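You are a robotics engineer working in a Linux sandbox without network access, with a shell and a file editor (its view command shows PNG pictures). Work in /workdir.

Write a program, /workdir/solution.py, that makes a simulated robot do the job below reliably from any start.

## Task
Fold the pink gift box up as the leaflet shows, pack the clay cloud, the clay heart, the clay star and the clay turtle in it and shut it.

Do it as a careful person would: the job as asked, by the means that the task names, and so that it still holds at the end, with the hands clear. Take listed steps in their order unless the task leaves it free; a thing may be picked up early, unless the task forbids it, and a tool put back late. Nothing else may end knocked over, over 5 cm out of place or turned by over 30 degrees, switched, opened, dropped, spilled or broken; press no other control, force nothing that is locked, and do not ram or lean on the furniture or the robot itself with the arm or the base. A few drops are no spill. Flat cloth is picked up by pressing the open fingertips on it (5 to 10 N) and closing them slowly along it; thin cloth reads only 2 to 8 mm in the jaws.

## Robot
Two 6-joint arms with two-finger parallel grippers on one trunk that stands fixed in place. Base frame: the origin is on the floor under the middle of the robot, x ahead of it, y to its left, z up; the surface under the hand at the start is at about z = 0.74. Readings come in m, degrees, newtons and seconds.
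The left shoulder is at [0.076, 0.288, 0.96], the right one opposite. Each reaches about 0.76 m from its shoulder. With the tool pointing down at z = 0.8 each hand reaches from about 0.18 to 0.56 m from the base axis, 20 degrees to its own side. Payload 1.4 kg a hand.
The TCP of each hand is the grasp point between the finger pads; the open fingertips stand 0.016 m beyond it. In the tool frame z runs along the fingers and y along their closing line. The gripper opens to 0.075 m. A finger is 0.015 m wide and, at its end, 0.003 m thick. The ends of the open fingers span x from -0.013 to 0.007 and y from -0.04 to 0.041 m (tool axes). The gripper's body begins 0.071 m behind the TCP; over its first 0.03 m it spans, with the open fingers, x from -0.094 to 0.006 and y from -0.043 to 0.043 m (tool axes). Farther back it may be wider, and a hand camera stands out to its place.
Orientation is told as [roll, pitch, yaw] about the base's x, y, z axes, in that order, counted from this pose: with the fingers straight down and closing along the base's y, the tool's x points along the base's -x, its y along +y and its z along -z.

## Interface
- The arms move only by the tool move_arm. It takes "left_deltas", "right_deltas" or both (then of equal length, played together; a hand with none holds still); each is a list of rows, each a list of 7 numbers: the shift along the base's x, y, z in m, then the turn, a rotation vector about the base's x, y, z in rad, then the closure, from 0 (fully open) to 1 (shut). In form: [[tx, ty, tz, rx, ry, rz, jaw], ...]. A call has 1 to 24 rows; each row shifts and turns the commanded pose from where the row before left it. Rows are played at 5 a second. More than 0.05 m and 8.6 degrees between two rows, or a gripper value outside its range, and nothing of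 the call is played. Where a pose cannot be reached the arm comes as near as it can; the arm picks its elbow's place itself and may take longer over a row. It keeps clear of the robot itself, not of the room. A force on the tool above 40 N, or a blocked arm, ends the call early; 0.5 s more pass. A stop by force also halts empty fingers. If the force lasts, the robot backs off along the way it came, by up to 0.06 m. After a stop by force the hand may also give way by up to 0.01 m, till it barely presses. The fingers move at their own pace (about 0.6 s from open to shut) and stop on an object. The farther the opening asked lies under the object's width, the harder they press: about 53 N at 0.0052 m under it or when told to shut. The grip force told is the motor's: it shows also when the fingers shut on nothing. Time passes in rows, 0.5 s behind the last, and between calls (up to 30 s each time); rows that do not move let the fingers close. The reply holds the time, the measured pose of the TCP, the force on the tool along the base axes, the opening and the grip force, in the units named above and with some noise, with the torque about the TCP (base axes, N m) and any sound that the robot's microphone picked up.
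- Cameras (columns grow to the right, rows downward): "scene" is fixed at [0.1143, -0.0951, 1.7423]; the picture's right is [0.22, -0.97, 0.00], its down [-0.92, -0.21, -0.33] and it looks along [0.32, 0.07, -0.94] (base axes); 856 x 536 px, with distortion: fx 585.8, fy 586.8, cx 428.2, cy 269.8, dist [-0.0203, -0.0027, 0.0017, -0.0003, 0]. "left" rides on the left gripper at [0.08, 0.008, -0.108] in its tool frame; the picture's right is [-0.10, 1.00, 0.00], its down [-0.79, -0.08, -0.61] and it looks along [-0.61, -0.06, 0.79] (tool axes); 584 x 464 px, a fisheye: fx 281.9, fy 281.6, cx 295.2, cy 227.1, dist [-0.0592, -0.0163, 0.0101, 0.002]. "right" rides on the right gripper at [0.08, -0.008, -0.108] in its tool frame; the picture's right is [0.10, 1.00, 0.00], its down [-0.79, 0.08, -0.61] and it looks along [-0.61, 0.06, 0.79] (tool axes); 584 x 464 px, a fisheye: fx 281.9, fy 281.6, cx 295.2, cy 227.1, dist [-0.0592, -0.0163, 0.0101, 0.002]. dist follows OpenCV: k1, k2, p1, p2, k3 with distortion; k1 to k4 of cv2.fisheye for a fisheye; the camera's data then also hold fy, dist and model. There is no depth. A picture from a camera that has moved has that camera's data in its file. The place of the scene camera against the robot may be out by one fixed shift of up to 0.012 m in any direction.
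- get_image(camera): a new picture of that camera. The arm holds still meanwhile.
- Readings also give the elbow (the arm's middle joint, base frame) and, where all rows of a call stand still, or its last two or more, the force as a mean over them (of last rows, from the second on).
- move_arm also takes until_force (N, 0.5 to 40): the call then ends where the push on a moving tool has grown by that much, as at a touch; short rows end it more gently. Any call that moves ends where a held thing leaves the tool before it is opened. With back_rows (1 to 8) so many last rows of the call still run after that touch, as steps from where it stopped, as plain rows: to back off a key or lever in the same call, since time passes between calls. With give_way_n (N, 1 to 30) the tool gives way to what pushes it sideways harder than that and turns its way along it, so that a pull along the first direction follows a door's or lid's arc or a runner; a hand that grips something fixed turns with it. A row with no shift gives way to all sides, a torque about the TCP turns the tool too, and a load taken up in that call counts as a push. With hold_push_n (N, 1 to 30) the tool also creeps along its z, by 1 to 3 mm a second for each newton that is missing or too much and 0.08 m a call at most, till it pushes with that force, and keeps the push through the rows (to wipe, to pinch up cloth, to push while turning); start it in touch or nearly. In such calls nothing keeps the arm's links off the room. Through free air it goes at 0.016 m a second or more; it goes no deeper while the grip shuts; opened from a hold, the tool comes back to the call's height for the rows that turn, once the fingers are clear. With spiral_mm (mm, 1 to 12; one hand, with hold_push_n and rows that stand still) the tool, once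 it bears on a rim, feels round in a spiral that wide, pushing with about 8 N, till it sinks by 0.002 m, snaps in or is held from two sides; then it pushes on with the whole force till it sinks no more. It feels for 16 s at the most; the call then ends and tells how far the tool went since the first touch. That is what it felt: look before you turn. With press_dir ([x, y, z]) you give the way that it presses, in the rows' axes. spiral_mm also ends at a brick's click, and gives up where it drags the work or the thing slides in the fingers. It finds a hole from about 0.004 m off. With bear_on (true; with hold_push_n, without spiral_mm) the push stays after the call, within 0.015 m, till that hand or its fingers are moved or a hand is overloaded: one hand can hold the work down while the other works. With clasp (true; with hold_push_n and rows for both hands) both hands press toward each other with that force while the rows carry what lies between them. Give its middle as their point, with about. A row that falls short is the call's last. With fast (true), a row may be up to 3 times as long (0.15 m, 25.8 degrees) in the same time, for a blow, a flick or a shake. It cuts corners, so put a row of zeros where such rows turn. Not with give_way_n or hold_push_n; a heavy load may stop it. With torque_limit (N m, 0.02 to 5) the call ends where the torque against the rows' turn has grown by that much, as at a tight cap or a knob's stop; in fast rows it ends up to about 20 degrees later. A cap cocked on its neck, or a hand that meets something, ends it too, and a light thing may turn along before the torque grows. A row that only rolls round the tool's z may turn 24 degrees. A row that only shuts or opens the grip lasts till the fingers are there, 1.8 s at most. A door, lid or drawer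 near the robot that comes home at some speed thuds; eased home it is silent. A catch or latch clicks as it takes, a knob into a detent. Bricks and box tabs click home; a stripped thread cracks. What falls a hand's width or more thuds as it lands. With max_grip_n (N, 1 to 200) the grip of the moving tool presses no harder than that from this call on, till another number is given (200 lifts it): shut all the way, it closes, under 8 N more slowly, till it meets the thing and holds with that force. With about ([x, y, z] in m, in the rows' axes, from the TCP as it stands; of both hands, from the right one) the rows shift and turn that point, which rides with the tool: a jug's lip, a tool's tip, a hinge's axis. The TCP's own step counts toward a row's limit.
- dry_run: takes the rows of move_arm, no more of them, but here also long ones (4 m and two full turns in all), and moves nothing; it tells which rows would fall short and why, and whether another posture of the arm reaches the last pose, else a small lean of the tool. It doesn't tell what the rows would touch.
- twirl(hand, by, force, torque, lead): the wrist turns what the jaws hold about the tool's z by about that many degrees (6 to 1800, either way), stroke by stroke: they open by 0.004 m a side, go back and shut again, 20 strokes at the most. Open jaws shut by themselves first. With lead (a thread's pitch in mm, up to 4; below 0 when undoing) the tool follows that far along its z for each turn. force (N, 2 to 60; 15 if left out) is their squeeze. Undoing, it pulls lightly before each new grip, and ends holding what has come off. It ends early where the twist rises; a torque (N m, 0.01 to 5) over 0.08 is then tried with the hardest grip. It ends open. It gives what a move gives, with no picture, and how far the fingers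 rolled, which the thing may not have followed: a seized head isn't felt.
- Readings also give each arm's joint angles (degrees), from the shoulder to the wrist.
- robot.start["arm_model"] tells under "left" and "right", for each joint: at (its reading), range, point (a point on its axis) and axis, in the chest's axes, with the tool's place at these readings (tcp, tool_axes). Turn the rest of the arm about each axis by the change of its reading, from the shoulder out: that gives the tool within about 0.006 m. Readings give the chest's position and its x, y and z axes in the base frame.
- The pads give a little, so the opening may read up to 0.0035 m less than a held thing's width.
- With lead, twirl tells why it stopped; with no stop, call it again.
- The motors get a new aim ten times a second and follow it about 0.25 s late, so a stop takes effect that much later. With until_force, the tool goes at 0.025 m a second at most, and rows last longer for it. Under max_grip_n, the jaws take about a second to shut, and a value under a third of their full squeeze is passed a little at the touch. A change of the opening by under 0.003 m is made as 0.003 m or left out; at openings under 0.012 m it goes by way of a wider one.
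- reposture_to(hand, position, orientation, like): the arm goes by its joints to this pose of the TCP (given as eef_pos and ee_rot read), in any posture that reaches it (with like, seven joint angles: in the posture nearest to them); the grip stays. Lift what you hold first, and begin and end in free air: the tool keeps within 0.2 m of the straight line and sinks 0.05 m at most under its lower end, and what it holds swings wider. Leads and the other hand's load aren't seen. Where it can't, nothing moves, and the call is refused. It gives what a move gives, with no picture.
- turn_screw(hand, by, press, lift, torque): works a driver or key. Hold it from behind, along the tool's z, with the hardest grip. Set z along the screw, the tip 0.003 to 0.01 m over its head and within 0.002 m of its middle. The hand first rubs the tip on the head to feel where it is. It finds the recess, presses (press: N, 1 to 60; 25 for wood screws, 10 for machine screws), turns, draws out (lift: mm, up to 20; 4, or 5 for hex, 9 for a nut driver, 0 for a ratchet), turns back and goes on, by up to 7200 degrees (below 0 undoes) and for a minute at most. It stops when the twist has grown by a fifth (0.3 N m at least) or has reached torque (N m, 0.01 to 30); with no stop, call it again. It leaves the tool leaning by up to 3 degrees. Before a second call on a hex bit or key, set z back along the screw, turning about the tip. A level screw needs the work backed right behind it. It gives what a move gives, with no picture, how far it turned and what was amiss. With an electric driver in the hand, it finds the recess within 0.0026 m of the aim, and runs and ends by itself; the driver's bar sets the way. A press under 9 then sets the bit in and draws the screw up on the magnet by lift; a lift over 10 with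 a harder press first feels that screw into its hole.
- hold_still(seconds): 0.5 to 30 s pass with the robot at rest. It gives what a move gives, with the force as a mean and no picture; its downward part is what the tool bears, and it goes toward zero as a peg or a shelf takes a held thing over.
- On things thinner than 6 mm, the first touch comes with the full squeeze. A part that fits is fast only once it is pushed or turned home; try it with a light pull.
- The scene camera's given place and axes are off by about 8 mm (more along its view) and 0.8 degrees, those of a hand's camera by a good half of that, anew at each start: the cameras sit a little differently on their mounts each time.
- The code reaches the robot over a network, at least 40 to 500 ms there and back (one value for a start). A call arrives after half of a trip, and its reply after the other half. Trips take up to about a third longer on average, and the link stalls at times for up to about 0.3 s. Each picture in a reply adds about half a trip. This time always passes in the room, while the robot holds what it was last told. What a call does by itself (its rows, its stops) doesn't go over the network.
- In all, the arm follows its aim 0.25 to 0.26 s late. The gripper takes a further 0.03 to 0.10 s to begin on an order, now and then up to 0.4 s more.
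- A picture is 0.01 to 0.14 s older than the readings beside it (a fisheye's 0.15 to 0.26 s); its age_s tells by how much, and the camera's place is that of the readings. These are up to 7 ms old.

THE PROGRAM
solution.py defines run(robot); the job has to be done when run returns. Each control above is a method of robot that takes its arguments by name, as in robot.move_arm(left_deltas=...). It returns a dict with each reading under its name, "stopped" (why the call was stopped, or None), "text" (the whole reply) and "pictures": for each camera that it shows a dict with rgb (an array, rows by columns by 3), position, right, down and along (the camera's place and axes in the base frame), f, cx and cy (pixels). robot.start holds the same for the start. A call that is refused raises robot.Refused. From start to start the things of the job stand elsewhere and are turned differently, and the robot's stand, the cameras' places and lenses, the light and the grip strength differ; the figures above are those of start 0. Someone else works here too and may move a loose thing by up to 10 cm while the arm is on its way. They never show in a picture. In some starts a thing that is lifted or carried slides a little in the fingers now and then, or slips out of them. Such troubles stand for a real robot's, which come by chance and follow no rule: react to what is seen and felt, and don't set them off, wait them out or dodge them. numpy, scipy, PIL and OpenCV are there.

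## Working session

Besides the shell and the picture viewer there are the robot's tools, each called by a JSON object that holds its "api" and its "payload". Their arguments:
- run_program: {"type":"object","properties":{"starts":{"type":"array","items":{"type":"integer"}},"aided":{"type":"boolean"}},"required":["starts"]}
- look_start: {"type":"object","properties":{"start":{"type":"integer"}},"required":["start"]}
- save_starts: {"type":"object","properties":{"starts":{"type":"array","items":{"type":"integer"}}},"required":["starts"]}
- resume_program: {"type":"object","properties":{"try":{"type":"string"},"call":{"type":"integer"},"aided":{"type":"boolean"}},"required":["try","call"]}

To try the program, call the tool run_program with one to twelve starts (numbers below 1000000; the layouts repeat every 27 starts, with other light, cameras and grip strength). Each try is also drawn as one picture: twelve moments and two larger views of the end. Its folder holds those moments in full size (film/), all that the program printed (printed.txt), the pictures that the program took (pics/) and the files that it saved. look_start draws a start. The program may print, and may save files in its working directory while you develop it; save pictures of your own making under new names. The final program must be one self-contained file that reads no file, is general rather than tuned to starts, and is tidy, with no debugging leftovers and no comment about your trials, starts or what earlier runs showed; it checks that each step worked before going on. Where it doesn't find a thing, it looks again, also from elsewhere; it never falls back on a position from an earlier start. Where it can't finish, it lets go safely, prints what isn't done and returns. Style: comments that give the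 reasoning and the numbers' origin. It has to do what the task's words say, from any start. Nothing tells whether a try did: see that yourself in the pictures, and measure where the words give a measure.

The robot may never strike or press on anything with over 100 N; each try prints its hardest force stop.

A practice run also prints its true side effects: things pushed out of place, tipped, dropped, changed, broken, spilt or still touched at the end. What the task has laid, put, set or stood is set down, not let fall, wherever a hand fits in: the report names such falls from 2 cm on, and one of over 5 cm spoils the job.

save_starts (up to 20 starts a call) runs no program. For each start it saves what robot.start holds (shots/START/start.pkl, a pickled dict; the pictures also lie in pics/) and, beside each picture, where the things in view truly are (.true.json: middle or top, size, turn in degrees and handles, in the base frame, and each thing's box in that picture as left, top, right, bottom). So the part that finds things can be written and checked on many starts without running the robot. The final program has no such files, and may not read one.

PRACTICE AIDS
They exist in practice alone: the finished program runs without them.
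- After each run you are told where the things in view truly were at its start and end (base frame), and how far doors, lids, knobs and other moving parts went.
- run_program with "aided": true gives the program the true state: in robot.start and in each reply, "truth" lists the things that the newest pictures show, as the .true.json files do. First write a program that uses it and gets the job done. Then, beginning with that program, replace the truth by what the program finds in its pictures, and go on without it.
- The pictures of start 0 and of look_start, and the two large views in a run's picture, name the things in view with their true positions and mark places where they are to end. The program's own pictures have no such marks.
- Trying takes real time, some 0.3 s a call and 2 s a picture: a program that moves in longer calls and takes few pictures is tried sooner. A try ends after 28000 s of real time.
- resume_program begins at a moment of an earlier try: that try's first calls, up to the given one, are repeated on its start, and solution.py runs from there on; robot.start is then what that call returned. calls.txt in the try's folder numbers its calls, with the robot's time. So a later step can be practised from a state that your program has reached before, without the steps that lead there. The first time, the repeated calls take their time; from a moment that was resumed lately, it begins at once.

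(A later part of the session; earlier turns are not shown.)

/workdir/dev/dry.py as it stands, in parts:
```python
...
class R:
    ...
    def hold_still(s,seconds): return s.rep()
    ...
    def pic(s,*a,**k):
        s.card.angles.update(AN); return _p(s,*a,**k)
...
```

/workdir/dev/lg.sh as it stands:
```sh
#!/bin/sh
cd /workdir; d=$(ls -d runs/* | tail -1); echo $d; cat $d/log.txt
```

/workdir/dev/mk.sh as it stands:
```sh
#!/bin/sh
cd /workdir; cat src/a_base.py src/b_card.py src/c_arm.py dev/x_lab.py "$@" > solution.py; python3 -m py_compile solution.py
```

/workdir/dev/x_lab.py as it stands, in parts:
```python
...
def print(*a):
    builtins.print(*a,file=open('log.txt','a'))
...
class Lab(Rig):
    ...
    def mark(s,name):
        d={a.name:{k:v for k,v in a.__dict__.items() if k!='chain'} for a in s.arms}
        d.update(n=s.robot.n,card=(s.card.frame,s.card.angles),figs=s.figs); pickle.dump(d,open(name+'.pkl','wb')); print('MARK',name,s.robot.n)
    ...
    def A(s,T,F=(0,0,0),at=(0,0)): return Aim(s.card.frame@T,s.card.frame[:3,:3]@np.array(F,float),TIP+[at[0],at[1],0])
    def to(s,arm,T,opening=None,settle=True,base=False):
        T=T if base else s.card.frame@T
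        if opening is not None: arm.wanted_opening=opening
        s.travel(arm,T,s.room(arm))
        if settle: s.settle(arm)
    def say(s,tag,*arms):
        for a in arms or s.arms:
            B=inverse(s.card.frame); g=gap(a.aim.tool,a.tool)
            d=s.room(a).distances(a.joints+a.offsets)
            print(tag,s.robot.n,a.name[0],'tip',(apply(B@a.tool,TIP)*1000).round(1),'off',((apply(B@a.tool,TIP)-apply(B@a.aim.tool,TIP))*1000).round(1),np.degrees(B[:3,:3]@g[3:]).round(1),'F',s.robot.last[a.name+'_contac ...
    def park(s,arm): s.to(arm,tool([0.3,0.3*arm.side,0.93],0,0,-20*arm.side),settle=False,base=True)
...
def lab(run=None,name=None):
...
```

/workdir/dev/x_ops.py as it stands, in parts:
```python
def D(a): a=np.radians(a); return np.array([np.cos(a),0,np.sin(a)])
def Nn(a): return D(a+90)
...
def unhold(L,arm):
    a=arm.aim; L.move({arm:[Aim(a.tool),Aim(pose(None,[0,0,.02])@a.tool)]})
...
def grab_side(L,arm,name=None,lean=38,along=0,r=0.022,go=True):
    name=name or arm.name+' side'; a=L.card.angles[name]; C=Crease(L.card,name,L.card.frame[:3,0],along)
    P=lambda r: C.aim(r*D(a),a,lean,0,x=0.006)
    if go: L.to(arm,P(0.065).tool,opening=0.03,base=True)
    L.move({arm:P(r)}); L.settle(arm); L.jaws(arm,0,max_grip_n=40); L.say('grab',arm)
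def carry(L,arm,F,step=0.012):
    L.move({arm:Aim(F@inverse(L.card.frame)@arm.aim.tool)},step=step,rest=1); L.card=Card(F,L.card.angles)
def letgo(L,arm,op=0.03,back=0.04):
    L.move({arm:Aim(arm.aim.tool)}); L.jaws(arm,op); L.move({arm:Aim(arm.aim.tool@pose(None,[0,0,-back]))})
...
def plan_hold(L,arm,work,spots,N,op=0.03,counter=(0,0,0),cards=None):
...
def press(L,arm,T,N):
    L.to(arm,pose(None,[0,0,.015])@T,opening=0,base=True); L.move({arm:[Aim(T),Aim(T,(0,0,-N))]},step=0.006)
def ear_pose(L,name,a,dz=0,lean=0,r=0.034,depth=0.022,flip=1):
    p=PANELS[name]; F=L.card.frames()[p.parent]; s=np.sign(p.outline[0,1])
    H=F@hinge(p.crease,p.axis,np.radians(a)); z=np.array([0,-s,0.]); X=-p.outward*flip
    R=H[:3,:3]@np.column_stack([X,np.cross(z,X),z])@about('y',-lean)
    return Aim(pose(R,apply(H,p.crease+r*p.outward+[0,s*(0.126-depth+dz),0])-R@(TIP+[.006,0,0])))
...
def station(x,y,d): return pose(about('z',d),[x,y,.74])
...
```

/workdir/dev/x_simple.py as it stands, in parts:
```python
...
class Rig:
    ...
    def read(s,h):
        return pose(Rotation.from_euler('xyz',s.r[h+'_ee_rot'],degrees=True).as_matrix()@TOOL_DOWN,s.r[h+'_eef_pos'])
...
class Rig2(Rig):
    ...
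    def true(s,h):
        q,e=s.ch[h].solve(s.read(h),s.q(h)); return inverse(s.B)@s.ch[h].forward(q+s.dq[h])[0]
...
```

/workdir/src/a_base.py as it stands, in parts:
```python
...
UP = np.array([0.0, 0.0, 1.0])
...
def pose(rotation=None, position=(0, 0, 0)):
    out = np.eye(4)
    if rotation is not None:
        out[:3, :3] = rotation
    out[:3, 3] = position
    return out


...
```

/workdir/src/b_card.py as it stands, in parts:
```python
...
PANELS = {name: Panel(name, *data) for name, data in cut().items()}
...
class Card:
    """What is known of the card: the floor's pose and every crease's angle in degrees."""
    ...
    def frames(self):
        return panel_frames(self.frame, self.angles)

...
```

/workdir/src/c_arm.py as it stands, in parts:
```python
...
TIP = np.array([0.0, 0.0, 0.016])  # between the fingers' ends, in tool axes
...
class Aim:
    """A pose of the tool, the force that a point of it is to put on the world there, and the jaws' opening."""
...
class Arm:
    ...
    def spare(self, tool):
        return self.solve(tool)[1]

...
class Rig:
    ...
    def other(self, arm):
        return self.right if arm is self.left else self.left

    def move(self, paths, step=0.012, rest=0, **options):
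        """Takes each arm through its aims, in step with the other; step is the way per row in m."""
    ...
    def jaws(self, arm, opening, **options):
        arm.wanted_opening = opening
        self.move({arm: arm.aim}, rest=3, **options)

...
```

```bash
cd /workdir; cat dev/lib.py; cat > dev/t16.py <<'E'
import os; os.environ['OMP_NUM_THREADS']='1'
import pickle,types
G={}; exec(''.join(open('/workdir/'+f).read() for f in ('src/a_base.py','src/b_card.py','src/c_arm.py','dev/x_lab.py','dev/x_ops.py')),G); G.pop('print'); globals().update(G)
st=pickle.load(open('/workdir/shots/19/start.pkl','rb')); arms={n:Arm(n,st) for n in ('left','right')}
if __name__=='__main__':
  for name in ('left back ear','left front ear'):
    print(name)
    res=[]
    for X in (.28,.31,.34,.37,.40,.43):
      for Y in (-.1,-.05,0,.05):
        for d in range(-45,46,15):
            L=types.SimpleNamespace(card=Card(station(X,Y,d),{'left side':80,'right side':80}))
            for h in arms:
              b=max((min(arms[h].spare(ear_pose(L,name,a,dz,lean,flip=fl).tool) for a,dz in ((0,.04),(0,0),(80,0),(162,0))),lean,fl) for lean in (-10,0,10,20) for fl in (1,-1))
              res.append((round(b[0]),h,X,Y,d,b[1:]))
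    res.sort(reverse=True)
    for h in arms:
        for r in [r for r in res if r[1]==h][:10]: print(r)
    print([r for r in res if r[3]==0 and r[4]==0])
E
python3 dev/t16.py
```

```text
import pickle,sys
for f in ('src/a_base.py','src/b_card.py','src/c_arm.py','dev/x_lab.py','dev/x_ops.py'): exec(open('/workdir/'+f).read())
print=builtins.print
class FakeRobot:
    def __init__(s,n): s.start=pickle.load(open(f'/workdir/shots/{n}/start.pkl','rb'))
rig=Rig(FakeRobot(19))
left back ear
(49, 'left', 0.34, 0, 45, (0, 1))
(48, 'left', 0.37, -0.05, 45, (0, 1))
(48, 'left', 0.28, -0.1, 30, (0, 1))
(47, 'left', 0.31, 0, 45, (0, 1))
(46, 'left', 0.34, -0.05, 45, (0, 1))
(45, 'left', 0.37, 0, 45, (0, 1))
(44, 'left', 0.4, -0.05, 45, (0, 1))
(44, 'left', 0.34, 0.05, 45, (-10, 1))
(44, 'left', 0.31, -0.05, 45, (0, 1))
(44, 'left', 0.31, -0.1, 30, (0, 1))
(18, 'right', 0.28, -0.1, -45, (0, -1))
(17, 'right', 0.28, -0.05, -45, (0, -1))
(15, 'right', 0.31, -0.1, -45, (0, -1))
(13, 'right', 0.34, -0.1, -45, (0, -1))
(12, 'right', 0.31, -0.05, -45, (0, -1))
(12, 'right', 0.28, -0.05, -30, (0, -1))
(11, 'right', 0.28, -0.1, -30, (-10, -1))
(10, 'right', 0.31, -0.05, -30, (0, -1))
(8, 'right', 0.28, 0, -45, (0, -1))
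(6, 'right', 0.31, -0.1, -30, (-10, -1))
[(6, 'left', 0.28, 0, 0, (-10, 1)), (2, 'left', 0.31, 0, 0, (-10, 1)), (-1, 'left', 0.34, 0, 0, (-10, 1)), (-6, 'right', 0.28, 0, 0, (0, -1)), (-9, 'left', 0.37, 0, 0, (0, 1)), (-11, 'left', 0.4, 0, 0, (0, 1)), (-18, 'left', 0.43, 0, 0, (10, 1)), (-20, 'right', 0.31, 0, 0, (0, -1)), (-32, 'right', 0.34, 0, 0, (20, 1)), (-50, 'right', 0.37, 0, 0, (20, 1)), (-70, 'right', 0.4, 0, 0, (20, 1)), (-92, 'right', 0.43, 0, 0, (20, 1))]
left front ear
(49, 'left', 0.4, 0, 45, (0, 1))
(49, 'left', 0.31, -0.05, 30, (0, 1))
(49, 'left', 0.28, -0.05, 30, (0, 1))
(48, 'left', 0.31, -0.1, 30, (0, 1))
(47, 'left', 0.37, 0.05, 45, (0, 1))
(47, 'left', 0.37, 0, 45, (0, 1))
(47, 'left', 0.28, 0, 30, (-10, 1))
(46, 'left', 0.4, 0.05, 45, (0, 1))
(46, 'left', 0.34, 0.05, 45, (-10, 1))
(46, 'left', 0.31, 0, 30, (-10, 1))
(31, 'right', 0.28, -0.1, -15, (10, -1))
(29, 'right', 0.28, -0.1, 0, (-10, -1))
(27, 'right', 0.31, -0.1, -15, (0, -1))
(27, 'right', 0.28, -0.05, 0, (0, -1))
(26, 'right', 0.28, -0.1, -30, (0, -1))
(25, 'right', 0.34, -0.1, -15, (0, -1))
(25, 'right', 0.31, -0.1, 0, (-10, -1))
(24, 'right', 0.31, -0.05, -15, (20, -1))
(24, 'right', 0.28, -0.05, -15, (20, -1))
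(23, 'right', 0.34, -0.05, -15, (20, -1))
[(23, 'right', 0.28, 0, 0, (10, -1)), (22, 'right', 0.31, 0, 0, (10, -1)), (18, 'right', 0.34, 0, 0, (10, -1)), (18, 'left', 0.28, 0, 0, (-10, 1)), (15, 'right', 0.37, 0, 0, (10, -1)), (11, 'right', 0.4, 0, 0, (10, -1)), (11, 'left', 0.31, 0, 0, (-10, 1)), (3, 'left', 0.34, 0, 0, (-10, 1)), (2, 'right', 0.43, 0, 0, (10, -1)), (-4, 'left', 0.37, 0, 0, (-10, 1)), (-10, 'left', 0.4, 0, 0, (-10, 1)), (-15, 'left', 0.43, 0, 0, (-10, 1))]
```

```bash
cd /workdir; cat >> dev/x_ops.py <<'E'
def staple_aim(L,name,a,lean,r=.042,depth=.02,op=None,out=0):
    p=PANELS[name]; F=L.card.frames()[p.parent]; s=np.sign(p.outline[0,1]); e=p.outward; m=UP; h=np.array([0,s,0.])
    l=np.radians(lean); X=-e*np.cos(l)-h*np.sin(l); z=-h*np.cos(l)+e*np.sin(l); R=np.column_stack([X,np.cross(z,X),z])
    c=r*D(a)-Nn(a)*(.0014+out); m0=c[2]-(.003+.29*depth)*np.clip((100-a)/20,0,1)
    if op is None: op=.05 if a<110 else min(.05,max(0,m0+np.interp(a,[110,160,175],[.011,.005,0])))
    pt=TIP+[.006,np.sign(R[:,1]@m)*op/2,-depth]
    return Aim(F@pose(R,p.crease+c[0]*e+m0*m+h*.126-R@pt),(0,0,0),TIP,op)
def staple(L,arm,name,spots,dwell=0):
    o=L.other(arm); now=L.card.angles[name]; A=list(np.linspace(now,178,19))
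    lean=next(l for l in range(0,50,5) if min(arm.spare(pose(None,[0,0,dz])@staple_aim(L,name,a,l).tool) for a in A for dz in (0,.04))>6)
    path=[staple_aim(L,name,a,lean) for a in A]; first=staple_aim(L,name,now,lean,out=.012); print('staple lean',lean)
    L.park(arm); press(L,o,plan_hold(L,o,path[::3],spots,12,op=.05),12)
    L.to(arm,pose(None,[0,0,.035])@first.tool,opening=.05,base=True); L.move({arm:first})
    for i in (0,5,10,15): L.move({arm:path[i:i+5]},step=.012); L.say('a=%d'%A[i:i+5][-1],arm); L.pic(arm.name)
    L.jaws(arm,0,max_grip_n=20); L.pic(arm.name,tag='shut')
    if dwell: L.robot.hold_still(seconds=dwell)
    back=[staple_aim(L,name,a,lean) for a in np.linspace(165,75,8)]
    L.move({arm:back+[Aim(pose(None,[0,0,.04])@back[-1].tool)]}); L.card.angles[name]=90; L.pic(arm.name,tag='rest'); unhold(L,o)
E
cat > dev/e14.py <<'E'
@lab('021_start19','fe')
def run(L):
    R,Lf=L.right,L.left
    L.park(Lf); L.pic('scene'); grab_side(L,R); carry(L,R,station(.445,0,0)); letgo(L,R); L.pic('right')
    for arm,dw in ((Lf,0),(R,25)):
        staple(L,arm,arm.name+' back ear',[(-0.03,-0.03*arm.side),(-0.02,-0.04*arm.side),(-0.16,-0.04*arm.side)],dw)
    L.pic('left','right','scene'); L.mark('ears')
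E
dev/mk.sh dev/x_ops.py dev/e14.py; python3 dev/dry.py -v | cut -c1-200; python3 -c "
import json;print(json.dumps(json.load(open('shots/19/pics/000_scene.true.json'))['things'][:5]))"
```

```text
resume 021_start19 call 193
  pic  195 {}
grab 198 r tip [  1.  -84.1  21.4] off [-3.7 -1.8 -5. ] [-0.4  0.4 -0.2] F [0, 0, 0] op 0.0 spare 40 {'card': -4}
  pic  203 {}
staple lean 15
plan_hold right 1.1 ((-0.16, -0.04, 0, 0, 120), {'table': 3, 'card': 52, 'things': 1000, 'stand': 25, 'arm': 75}, 92, 54)
a=35 211 l tip [123.5  90.5  33.3] off [-0.5 -1.7  2.3] [ 0.2 -0.3  0.2] F [0, 0, 0] op 50.0 spare 13 {'card': 19}
  pic  212 {}
a=86 213 l tip [92.9 69.3 36.8] off [-0.2 -1.8  2.3] [ 0.1 -0.5  0.2] F [0, 0, 0] op 50.0 spare 31 {'card': 8}
  pic  214 {}
a=137 215 l tip [58.7 69.4 36.6] off [-0.4 -1.5  2.1] [ 0.1 -0.5  0.2] F [0, 0, 0] op 37.3 spare 51 {'card': 4}
  pic  216 {}
a=178 217 l tip [48.3 82.7 35. ] off [1.2 2.4 2. ] [ 0.1 -0.5  0. ] F [0, 0, 0] op 2.9 spare 54 {'card': -1}
  pic  218 {}
  pic shut 220 {}
  pic rest 222 {}
staple lean 15
plan_hold left 1.1 ((-0.16, 0.04, 0, 0, -120), {'table': 3, 'card': 55, 'things': 1000, 'stand': 25, 'arm': 79}, 95, 54)
a=38 231 r tip [122.7 -90.2  32.7] off [0.  1.9 2.4] [-0.2 -0.4 -0.2] F [0, 0, 0] op 50.0 spare 19 {'card': 18}
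  pic  232 {}
a=88 233 r tip [ 91.2 -70.4  37.2] off [-0.3  1.7  2.2] [-0.1 -0.4 -0.2] F [0, 0, 0] op 50.0 spare 37 {'card': 9}
  pic  234 {}
a=138 235 r tip [ 58.1 -71.8  36.8] off [-0.5  1.5  2.1] [-0.1 -0.4 -0.2] F [0, 0, 0] op 36.7 spare 54 {'card': 4}
  pic  236 {}
a=178 237 r tip [ 48.3 -85.   34.6] off [ 1.3 -2.7  2. ] [-0.1 -0.5 -0. ] F [0, 0, 0] op 2.9 spare 57 {'card': -1}
  pic  238 {}
  pic shut 240 {}
  pic rest 243 {}
  pic  247 {}
MARK ears 247

time 68
[{"name": "pink gift box", "centre": [0.35, 0.018, 0.741], "size": [0.153, 0.163, 0.003], "yaw": -93.0, "tilt": 0, "foot_top_z": [0.74, 0.743], "box": [399, 269, 506, 374]}, {"name": "clay cloud", "centre": [0.424, 0.207, 0.749], "size": [0.053, 0.031, 0.018], "yaw": -146.0, "tilt": 0, "foot_top_z": [0.74, 0.758], "box": [387, 235, 401, 258]}, {"name": "pink gift box inside", "top": [0.352, 0.018, 0.743], "size": [0.126, 0.126], "yaw": -93.0}, {"name": "clay heart", "centre": [0.338, 0.32, 0.749], "size": [0.038, 0.038, 0.018], "yaw": 172.0, "tilt": 0, "foot_top_z": [0.74, 0.758], "box": [320, 247, 338, 262]}, {"name": "clay star", "centre": [0.479, -0.173, 0.749], "size": [0.039, 0.038, 0.018], "yaw": -18.0, "tilt": 0, "foot_top_z": [0.74, 0.757], "box": [555, 306, 574, 324]}]
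```

```bash
cd /workdir; sed -i 's/,(-0.16,-0.04\*arm.side)\]/]/' dev/e14.py; dev/mk.sh dev/x_ops.py dev/e14.py; python3 dev/dry.py | cut -c1-200
```

```text
resume 021_start19 call 193
staple lean 15
plan_hold right 1.05 ((-0.03, -0.03, 0, 0, -30), {'table': 3, 'card': 12, 'things': 1000, 'stand': 63, 'arm': 34}, 53, 37)
staple lean 15
plan_hold left 1.03 ((-0.03, 0.03, 12, -40, 0), {'table': 2, 'card': 26, 'things': 1000, 'stand': 109, 'arm': 33}, 54, 56)
MARK ears 245

time 59
```

{"api": "resume_program", "payload": {"try": "021_start19", "call": 193, "aided": true}}

```text
start 19: the program ran to its end; ended at 519 s after 70 calls; force stops 0; side effects: none; picture: runs/036_start19/film.png
truly, at the start (base frame, m): pink gift box middle [0.35, 0.018, 0.741], turned -93.0 degrees; clay cloud middle [0.424, 0.207, 0.749], turned -146.0 degrees; pink gift box inside top [0.352, 0.018, 0.743], turned -93.0 degrees; clay heart middle [0.338, 0.32, 0.749], turned 172.0 degrees; clay star middle [0.479, -0.173, 0.749], turned -18.0 degrees; clay turtle middle [0.369, -0.171, 0.749], turned 141.0 degrees; pink gift box left side middle [0.356, 0.12, 0.741], turned to -0.0 degrees (shut 90.0, open 0.0); pink gift box left back ear middle [0.462, 0.114, 0.741], turned to 0.0 degrees (shut 90.0, open 0.0); pink gift box left front ear middle [0.249, 0.126, 0.741], turned to -0.0 degrees (shut 90.0, open 0.0); pink gift box back wall middle [0.457, 0.012, 0.741], turned to -0.0 degrees (shut 90.0, open 0.0); pink gift box front wall middle [0.243, 0.025, 0.741], turned to -0.0 degrees (shut 90.0, open 0.0); pink gift box wall top middle [0.214, 0.026, 0.741], turned to -0.0 degrees (shut 90.0, open 0.0); pink gift box left lid wing middle [0.567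, 0.097, 0.741], turned to 0.0 degrees (shut 90.0, open 0.0); pink gift box inner wall middle [0.185, 0.028, 0.741], turned to 0.0 degrees (shut 90.0, open 0.0); pink gift box right side middle [0.344, -0.084, 0.741], turned to -0.0 degrees (shut 90.0, open 0.0); pink gift box lid middle [0.559, 0.006, 0.741], turned to 0.0 degrees (shut 90.0, open 0.0)
truly, at the end (base frame, m): pink gift box middle [0.439, 0.002, 0.742], turned -86.0 degrees; clay cloud middle [0.424, 0.207, 0.749], turned -146.0 degrees; pink gift box inside top [0.44, 0.002, 0.743], turned -86.0 degrees; clay star middle [0.479, -0.173, 0.749], turned -18.0 degrees; clay turtle middle [0.369, -0.171, 0.749], turned 141.0 degrees; pink gift box left front ear middle [0.354, 0.048, 0.771], turned to 83.2 degrees (shut 90.0, open 0.0); pink gift box left side middle [0.433, 0.082, 0.767], turned to 80.8 degrees (shut 90.0, open 0.0); pink gift box right back ear middle [0.514, -0.051, 0.774], turned to 103.6 degrees (shut 90.0, open 0.0); pink gift box front wall middle [0.332, -0.005, 0.742], turned to 0.0 degrees (shut 90.0, open 0.0); pink gift box right front ear middle [0.36, -0.06, 0.774], turned to 80.9 degrees (shut 90.0, open 0.0); pink gift box wall top middle [0.303, -0.007, 0.742], turned to 0.0 degrees (shut 90.0, open 0.0); pink gift box right side middle [0.444, -0.082, 0.766], turned to 72.7 degrees (shut 90.0, open 0.0); pink gift box back wall middle [0.546, 0.009, 0.742], turned to 0.0 degrees (shut 90.0, open 0.0); pink gift box left back ear middle [0.529, 0.065, 0.771], turned to 57.1 degrees (shut 90.0, open 0.0); pink gift box inner wall middle [0.274, -0.009, 0.742], turned to 0.0 degrees (shut 90.0, open 0.0); pink gift box right lid wing middle [0.657, -0.076, 0.742],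 turned to 0.0 degrees (shut 90.0, open 0.0)
truly, parts that move: pink gift box left side turns from 90 (shut) to 0 (open) degrees: -0 at the start, -0 to 144.4 on the way, 80.8 at the end; pink gift box left back ear turns from 90 (shut) to 0 (open) degrees: 0 at the start, -16.7 to 93 on the way, 57.1 at the end; pink gift box left front ear turns from 90 (shut) to 0 (open) degrees: -0 at the start, -16.5 to 153.5 on the way, 83.2 at the end; pink gift box back wall turns from 90 (shut) to 0 (open) degrees: -0 at the start, -0.5 to 1.1 on the way, 0 at the end; pink gift box front wall turns from 90 (shut) to 0 (open) degrees: -0 at the start, -0 to 0.1 on the way, 0 at the end; pink gift box wall top turns from 90 (shut) to 0 (open) degrees: -0 at the start, -0 to -0 on the way, 0 at the end; pink gift box left lid wing turns from 90 (shut) to 0 (open) degrees: 0 at the start, 0 to 0 on the way, 0 at the end; pink gift box inner wall turns from 90 (shut) to 0 (open) degrees: 0 at the start, 0 to 0 on the way, 0 at the end
```

```bash
cd /workdir; dev/lg.sh | cut -c1-220
```

```text
runs/036_start19
  pic  195 {'box': ([0.397, 0.001, 0.742], -3.0, 0)}
grab 204 r tip [  3.7 -84.5  25.1] off [-1.  -2.2 -1.3] [-0.2  0.3 -0.3] F [0.0, 0.9, 0.5] op 2.4 spare 40 {'card': -4}
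  pic  209 {'box': ([0.445, 0.0, 0.742], 0.0, 0)}
staple lean 15
plan_hold right 1.04 ((-0.03, -0.03, 0, 0, -30), {'table': 3, 'card': 12, 'things': 1000, 'stand': 63, 'arm': 35}, 53, 37)
a=35 222 l tip [134.7  93.5  42.8] off [10.7  1.2 11.9] [ 0.2 -2.3  0.4] F [4.8, -0.4, 0.1] op 50.4 spare 13 {'card': 19}
  pic  223 {'box': ([0.445, 0.0, 0.741], 0.0, 0), 'left back ear': 21.0, 'left side': 88.6}
a=86 224 l tip [105.5  68.2  48. ] off [12.4 -2.9 13.5] [-0.4 -3.1  0.1] F [6.8, -2.2, 0.0] op 50.4 spare 31 {'card': 18}
  pic  225 {'box': ([0.445, 0.0, 0.741], 0.0, 0), 'left back ear': 67.4, 'left side': 84.2}
a=137 226 l tip [83.4 66.6 51. ] off [24.3 -4.3 16.5] [-0.8 -5.7  0.5] F [9.4, -2.1, -1.1] op 36.7 spare 51 {'card': 2}
  pic  227 {'box': ([0.443, 0.001, 0.741], 2.0, 0), 'left back ear': 91.3, 'left side': 86.6}
a=178 228 l tip [82.1 74.2 52.2] off [30.3 -3.4 19.3] [-0.7 -6.6  1. ] F [6.9, -1.7, 0.9] op 13.7 spare 55 {'card': -2}
  pic  229 {'box': ([0.44, 0.002, 0.741], 4.0, 0), 'left back ear': 88.6, 'left side': 90.2}
  pic shut 231 {'box': ([0.44, 0.002, 0.741], 4.0, 0), 'left back ear': 85.9, 'left side': 87.8}
  pic rest 233 {'box': ([0.439, 0.002, 0.741], 4.0, 0), 'left back ear': 57.1, 'left side': 80.8}
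staple lean 20
plan_hold left 1.03 ((-0.03, 0.03, 12, -40, 0), {'table': 2, 'card': 26, 'things': 1000, 'stand': 100, 'arm': 31}, 54, 58)
a=38 247 r tip [131.7 -97.1  33.7] off [ 7.5 -4.8  2.4] [-0.3 -1.3 -0.4] F [7.3, 0.4, 0.6] op 50.2 spare 30 {'card': 12}
  pic  248 {'box': ([0.439, 0.002, 0.741], 4.0, 0), 'right back ear': 11.2, 'right side': 86.9}
a=88 249 r tip [105.  -75.5  39.9] off [11.9 -3.2  3.9] [-0.1 -2.4 -0.7] F [9.1, 1.9, 0.0] op 50.2 spare 49 {'card': 18}
  pic  250 {'box': ([0.439, 0.002, 0.741], 4.0, 0), 'right back ear': 66.9}
a=138 251 r tip [ 72.6 -73.8  42.3] off [12.4 -0.4  6.5] [ 0.3 -3.  -0.4] F [5.7, 1.6, -1.0] op 37.2 spare 61 {'card': 5}
  pic  252 {'box': ([0.439, 0.002, 0.741], 4.0, 0), 'right back ear': 131.6, 'right side': 83.0}
a=178 253 r tip [ 62.9 -84.1  41.1] off [14.4 -1.7  7.5] [ 0.4 -3.  -0.8] F [2.4, 1.8, -0.3] op 6.0 spare 64 {'card': -3}
  pic  254 {'box': ([0.439, 0.002, 0.741], 4.0, 0), 'right back ear': 172.0, 'right side': 76.5}
  pic shut 256 {'box': ([0.439, 0.002, 0.741], 4.0, 0)}
  pic rest 259 {'box': ([0.439, 0.002, 0.741], 4.0, 0), 'right back ear': 103.6, 'right side': 72.7}
  pic  263 {'box': ([0.439, 0.002, 0.742], 4.0, 0)}
MARK ears 263
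```

```bash
cd /workdir
ls runs/036_start19/film runs/036_start19/pics | head -60; python3 -c "
import pickle;s=pickle.load(open('shots/19/start.pkl','rb'));print(s['arm_model']['left']);print(s.keys())"
```

```text
runs/036_start19/film:
00_0s.png
01_31s.png
02_60s.png
03_86s.png
04_111s.png
05_142s.png
06_192s.png
07_238s.png
08_295s.png
09_366s.png
10_453s.png
11_519s.png

runs/036_start19/pics:
233_scene.json
233_scene.png
248_right.json
248_right.png
263_left.json
263_left.png
265_left.json
265_left.png
267_left.json
267_left.png
269_left.json
269_left.png
271_left.json
271_left.png
273_left.json
273_left.png
289_right.json
289_right.png
292_right.json
292_right.png
294_right.json
294_right.png
296_right.json
296_right.png
298_right.json
298_right.png
302_right.json
302_right.png
304_left.json
304_left.png
305_right.json
305_right.png
306_scene.json
306_scene.png
{'at': [21.84, 21.57, 0.0, 85.07, 72.99, 89.48, 21.59], 'range': [[-148.0, 173.0], [-88.0, 118.0], [0.0, 0.0], [2.0, 175.0], [-88.0, 88.0], [2.0, 178.0], [-118.0, 118.0]], 'point': [[0.06, 0.3, -0.0409], [0.0786, 0.2925, 0.0], [0.0786, 0.2925, 0.0], [0.1686, 0.2564, 0.2455], [0.4025, 0.1627, 0.2329], [0.4396, 0.1479, 0.1591], [0.403, 0.1622, 0.1236]], 'axis': [[0.0, 0.0, -1.0], [0.372, 0.9283, 0.0], [0.0, 0.0, 0.0], [0.372, 0.9283, 0.0], [0.372, 0.9283, 0.0], [0.9282, -0.3719, 0.0064], [-0.0026, 0.0108, 0.9999]], 'slides': [False, False, False, False, False, False, False], 'tcp': [0.3594, 0.161, -0.0076], 'tool_axes': [[-1.0, 0.0043, -0.0027], [0.0043, 0.9999, -0.0108], [0.0026, -0.0108, -0.9999]]}
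dict_keys(['stopped', 'text', 'clock', 'left_eef_pos', 'left_ee_rot', 'left_contact_force', 'left_torque', 'left_opening', 'left_gripper_force', 'left_joint angles', 'left_elbow', 'right_eef_pos', 'right_ee_rot', 'right_contact_force', 'right_torque', 'right_opening', 'right_gripper_force', 'right_joint angles', 'right_elbow', 'chest position', 'chest axes', 'pictures', 'arm_model'])
```

View /workdir/runs/036_start19/film.png

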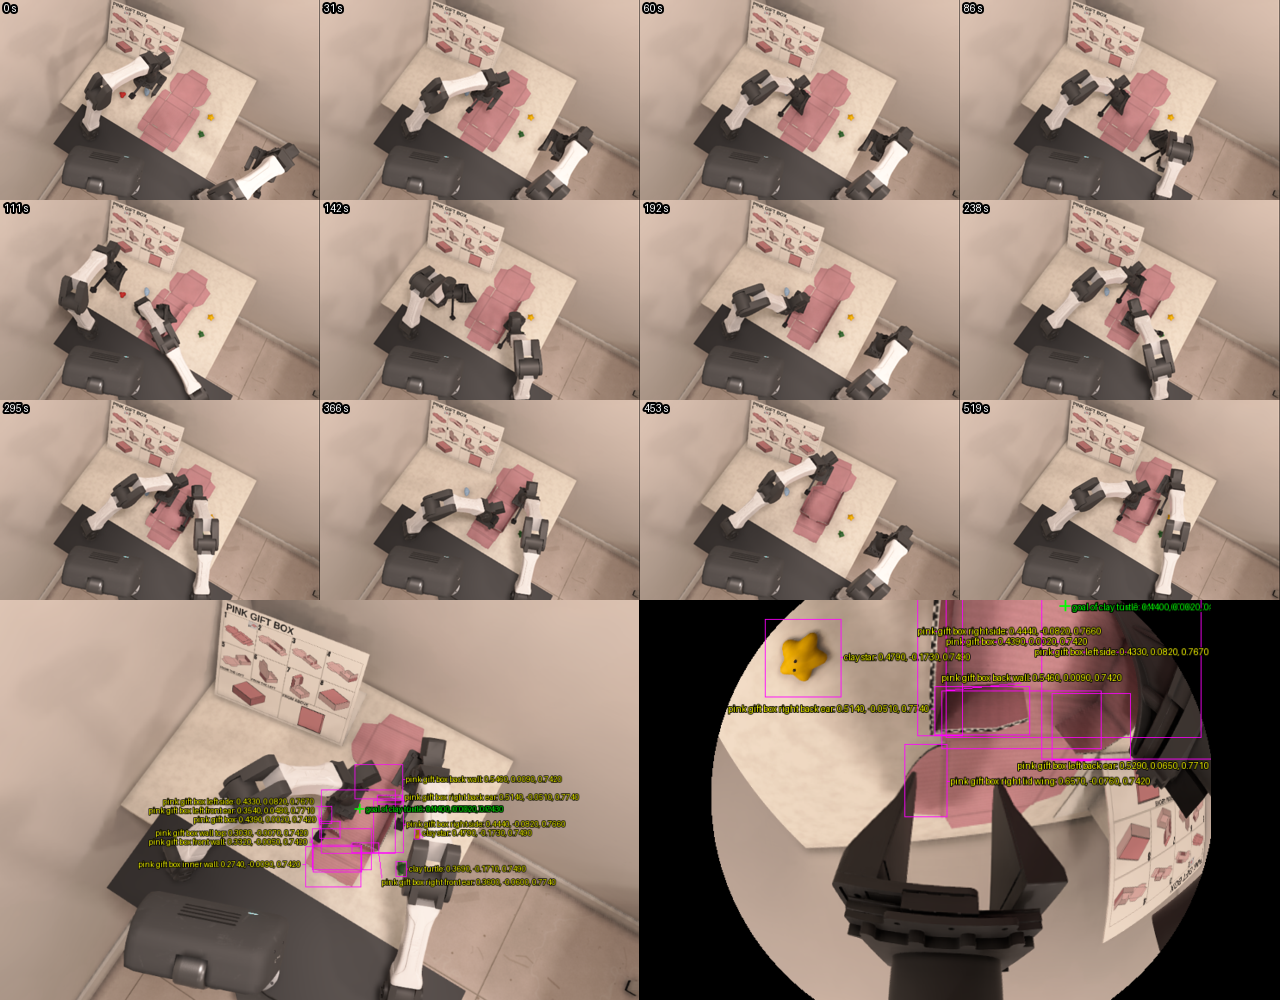

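```bash
cd /workdir; python3 -c "
import mujoco;print(mujoco.__version__); print(mujoco.mj_multiRay.__doc__[:900])"; cat dev/t2.py; python3 - <<'E'
import json,numpy as np
for n in range(27):
    T={}
    for c in ('scene','left','right'):
        for t in json.load(open(f'shots/{n}/pics/000_{c}.true.json'))['things']: T[t['name']]=t
    b=T['pink gift box']
    print(n,b['centre'][:2],b['yaw']+90,[(k[5:7],*T[k]['centre'][:2]) if k in T else None for k in ('clay cloud','clay heart','clay star','clay turtle')],[k for k in T if not k.startswith(('pink','clay'))])
E
```

```text
3.10.0
mj_multiRay(m: mujoco._structs.MjModel, d: mujoco._structs.MjData, pnt: typing.Annotated[numpy.typing.NDArray[numpy.float64], "[3, 1]"], vec: typing.Annotated[numpy.typing.NDArray[numpy.float64], "[m, 1]"], geomgroup: typing.Annotated[numpy.typing.NDArray[numpy.uint8], "[6, 1]"] | None, flg_static: bool, bodyexclude: typing.SupportsInt | typing.SupportsIndex, geomid: typing.Annotated[numpy.typing.NDArray[numpy.int32], "[m, 1]", "flags.writeable"], dist: typing.Annotated[numpy.typing.NDArray[numpy.float64], "[m, 1]", "flags.writeable"], normal: typing.Annotated[numpy.typing.NDArray[numpy.float64], "[m, 1]", "flags.writeable"] | None, nray: typing.SupportsInt | typing.SupportsIndex, cutoff: typing.SupportsFloat | typing.SupportsIndex) -> None

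Intersect multiple rays emanating from a single point, compute normals if given. Similar semantics to mj_ray, but vec, normal and dist are arrays. G
import json,pickle
exec(open('src/a_base.py').read());exec(open('src/b_card.py').read())
S=300
tiles=[]
for s in range(27):
    seen={}
    for c in ('scene','left','right'):
        for t in json.load(open(f'shots/{s}/pics/000_{c}.true.json'))['things']: seen[t['name']]=t
    st=pickle.load(open(f'shots/{s}/start.pkl','rb')); v=View(st['pictures']['scene'])
    W,H=300,250; k=270.
    gy,gx=np.meshgrid(0.55-np.arange(W)/k,0.93-np.arange(H)/k)
    px=v.project(apply(inverse(v.frame),np.stack([gx,gy,np.full_like(gx,0.74)],-1))).astype('float32')
    im=cv2.remap(v.rgb,px[...,0],px[...,1],cv2.INTER_LINEAR)[...,::-1].copy()
    P=lambda p:(int((0.55-p[1])*k),int((0.93-p[0])*k))
    b=seen['pink gift box']; B=pose(about('z',b['yaw']+90),b['centre'])
    for p in apply(B,np.column_stack([EDGE_POINT,0*EDGE_PANEL])): cv2.circle(im,P(p),0,(255,0,255),-1)
    for n,c in (('cloud',(255,200,0)),('heart',(0,0,255)),('star',(0,255,255)),('turtle',(0,200,0))):
        if 'clay '+n in seen: cv2.circle(im,P(seen['clay '+n]['centre']),5,c,2)
    for n,t in seen.items():
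        if not n.startswith(('clay','pink')): print(s,n,t['centre'],t['yaw'])
    for y in (.3,-.3): cv2.circle(im,P((.06,y)),4,(255,255,255),-1)
    for x in (.2,.4,.6,.8):
        for y in (-.4,-.2,0,.2,.4): cv2.drawMarker(im,P((x,y)),(255,0,0),0,5)
    cv2.putText(im,str(s),(3,15),0,0.5,(0,255,0),1); tiles.append(im)
tiles+=[0*tiles[0]]*3
cv2.imwrite('pics/s.jpg',np.vstack([np.hstack(tiles[i:i+6]) for i in range(0,30,6)]))
0 [0.353, -0.079] 3.0 [('cl', 0.467, 0.232), ('he', 0.505, 0.09), ('st', 0.49, -0.348), ('tu', 0.666, -0.236)] []
1 [0.334, -0.034] -16.0 [('cl', 0.365, 0.286), ('he', 0.432, 0.156), ('st', 0.586, -0.293), ('tu', 0.5, -0.25)] []
2 [0.339, -0.055] -11.0 [('cl', 0.514, 0.209), ('he', 0.359, 0.214), ('st', 0.741, -0.218), ('tu', 0.514, -0.263)] []
3 [0.416, -0.057] 260.0 [('cl', 0.644, 0.155), ('he', 0.587, -0.27), ('st', 0.262, -0.202), ('tu', 0.22, -0.063)] []
4 [0.302, 0.079] -12.0 [('cl', 0.352, 0.308), ('he', 0.331, 0.42), ('st', 0.572, -0.137), ('tu', 0.294, -0.099)] ['box leaflet']
5 [0.371, 0.045] -13.0 [('cl', 0.484, 0.327), ('he', 0.391, 0.229), ('st', 0.471, -0.209), ('tu', 0.549, -0.179)] []
6 [0.41, -0.146] -11.0 [('cl', 0.503, 0.07), ('he', 0.493, 0.162), ('st', 0.595, -0.347), ('tu', 0.474, -0.352)] []
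7 [0.335, -0.003] -37.0 [('cl', 0.517, 0.167), ('he', 0.41, 0.205), ('st', 0.319, -0.287), ('tu', 0.531, -0.312)] []
8 [0.397, 0.055] -26.0 [('cl', 0.445, 0.261), ('he', 0.334, 0.28), ('st', 0.606, -0.211), ('tu', 0.757, -0.126)] []
9 [0.364, -0.062] -3.0 [('cl', 0.415, 0.217), ('he', 0.53, 0.111), ('st', 0.685, -0.208), ('tu', 0.528, -0.243)] []
10 [0.394, -0.111] -5.0 [('cl', 0.327, 0.147), ('he', 0.469, 0.308), ('st', 0.545, -0.301), ('tu', 0.653, -0.307)] []
11 [0.322, -0.081] 8.0 [('cl', 0.437, 0.138), ('he', 0.405, 0.301), ('st', 0.625, -0.194), ('tu', 0.697, -0.259)] []
12 [0.406, -0.143] 5.0 [('cl', 0.368, 0.254), ('he', 0.412, 0.124), ('st', 0.576, -0.316), ('tu', 0.459, -0.327)] []
13 [0.378, -0.087] -15.0 [('cl', 0.455, 0.301), ('he', 0.412, 0.19), ('st', 0.486, -0.284), ('tu', 0.418, -0.284)] []
14 [0.396, -0.045] -31.0 [('cl', 0.522, 0.106), ('he', 0.409, 0.23), ('st', 0.632, -0.314), ('tu', 0.765, -0.162)] []
15 [0.391, -0.077] 10.0 [('cl', 0.441, 0.287), ('he', 0.538, 0.203), ('st', 0.724, -0.168), ('tu', 0.531, -0.236)] []
16 [0.425, -0.007] -3.0 [('cl', 0.34, 0.222), ('he', 0.467, 0.324), ('st', 0.381, -0.269), ('tu', 0.458, -0.196)] []
17 [0.313, -0.11] -16.0 [('cl', 0.481, 0.097), ('he', 0.399, 0.048), ('st', 0.595, -0.299), ('tu', 0.248, -0.301)] []
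18 [0.363, -0.071] 1.0 [('cl', 0.473, 0.233), ('he', 0.348, 0.13), ('st', 0.62, -0.231), ('tu', 0.556, -0.3)] []
19 [0.35, 0.018] -3.0 [('cl', 0.424, 0.207), ('he', 0.338, 0.32), ('st', 0.479, -0.173), ('tu', 0.369, -0.171)] []
20 [0.406, -0.016] -18.0 [('cl', 0.451, 0.248), ('he', 0.33, 0.183), ('st', 0.488, -0.203), ('tu', 0.764, -0.178)] []
21 [0.367, -0.116] 8.0 [('cl', 0.311, 0.134), ('he', 0.462, 0.165), ('st', 0.402, -0.269), ('tu', 0.553, -0.316)] []
22 [0.452, -0.051] -27.0 [('cl', 0.514, 0.162), ('he', 0.502, 0.307), ('st', 0.645, -0.326), ('tu', 0.478, -0.332)] []
23 [0.342, -0.066] -10.0 [('cl', 0.328, 0.141), ('he', 0.494, 0.191), ('st', 0.444, -0.276), ('tu', 0.697, -0.238)] []
24 [0.448, -0.052] -38.0 [('cl', 0.507, 0.192), ('he', 0.35, 0.168), ('st', 0.32, -0.261), ('tu', 0.631, -0.358)] []
25 [0.336, -0.076] 8.0 [('cl', 0.329, 0.125), ('he', 0.497, 0.18), ('st', 0.621, -0.261), ('tu', 0.431, -0.302)] []
26 [0.341, -0.169] 5.0 [('cl', 0.344, 0.032), ('he', 0.407, 0.123), ('st', 0.391, -0.394), ('tu', 0.704, -0.396)] []
```

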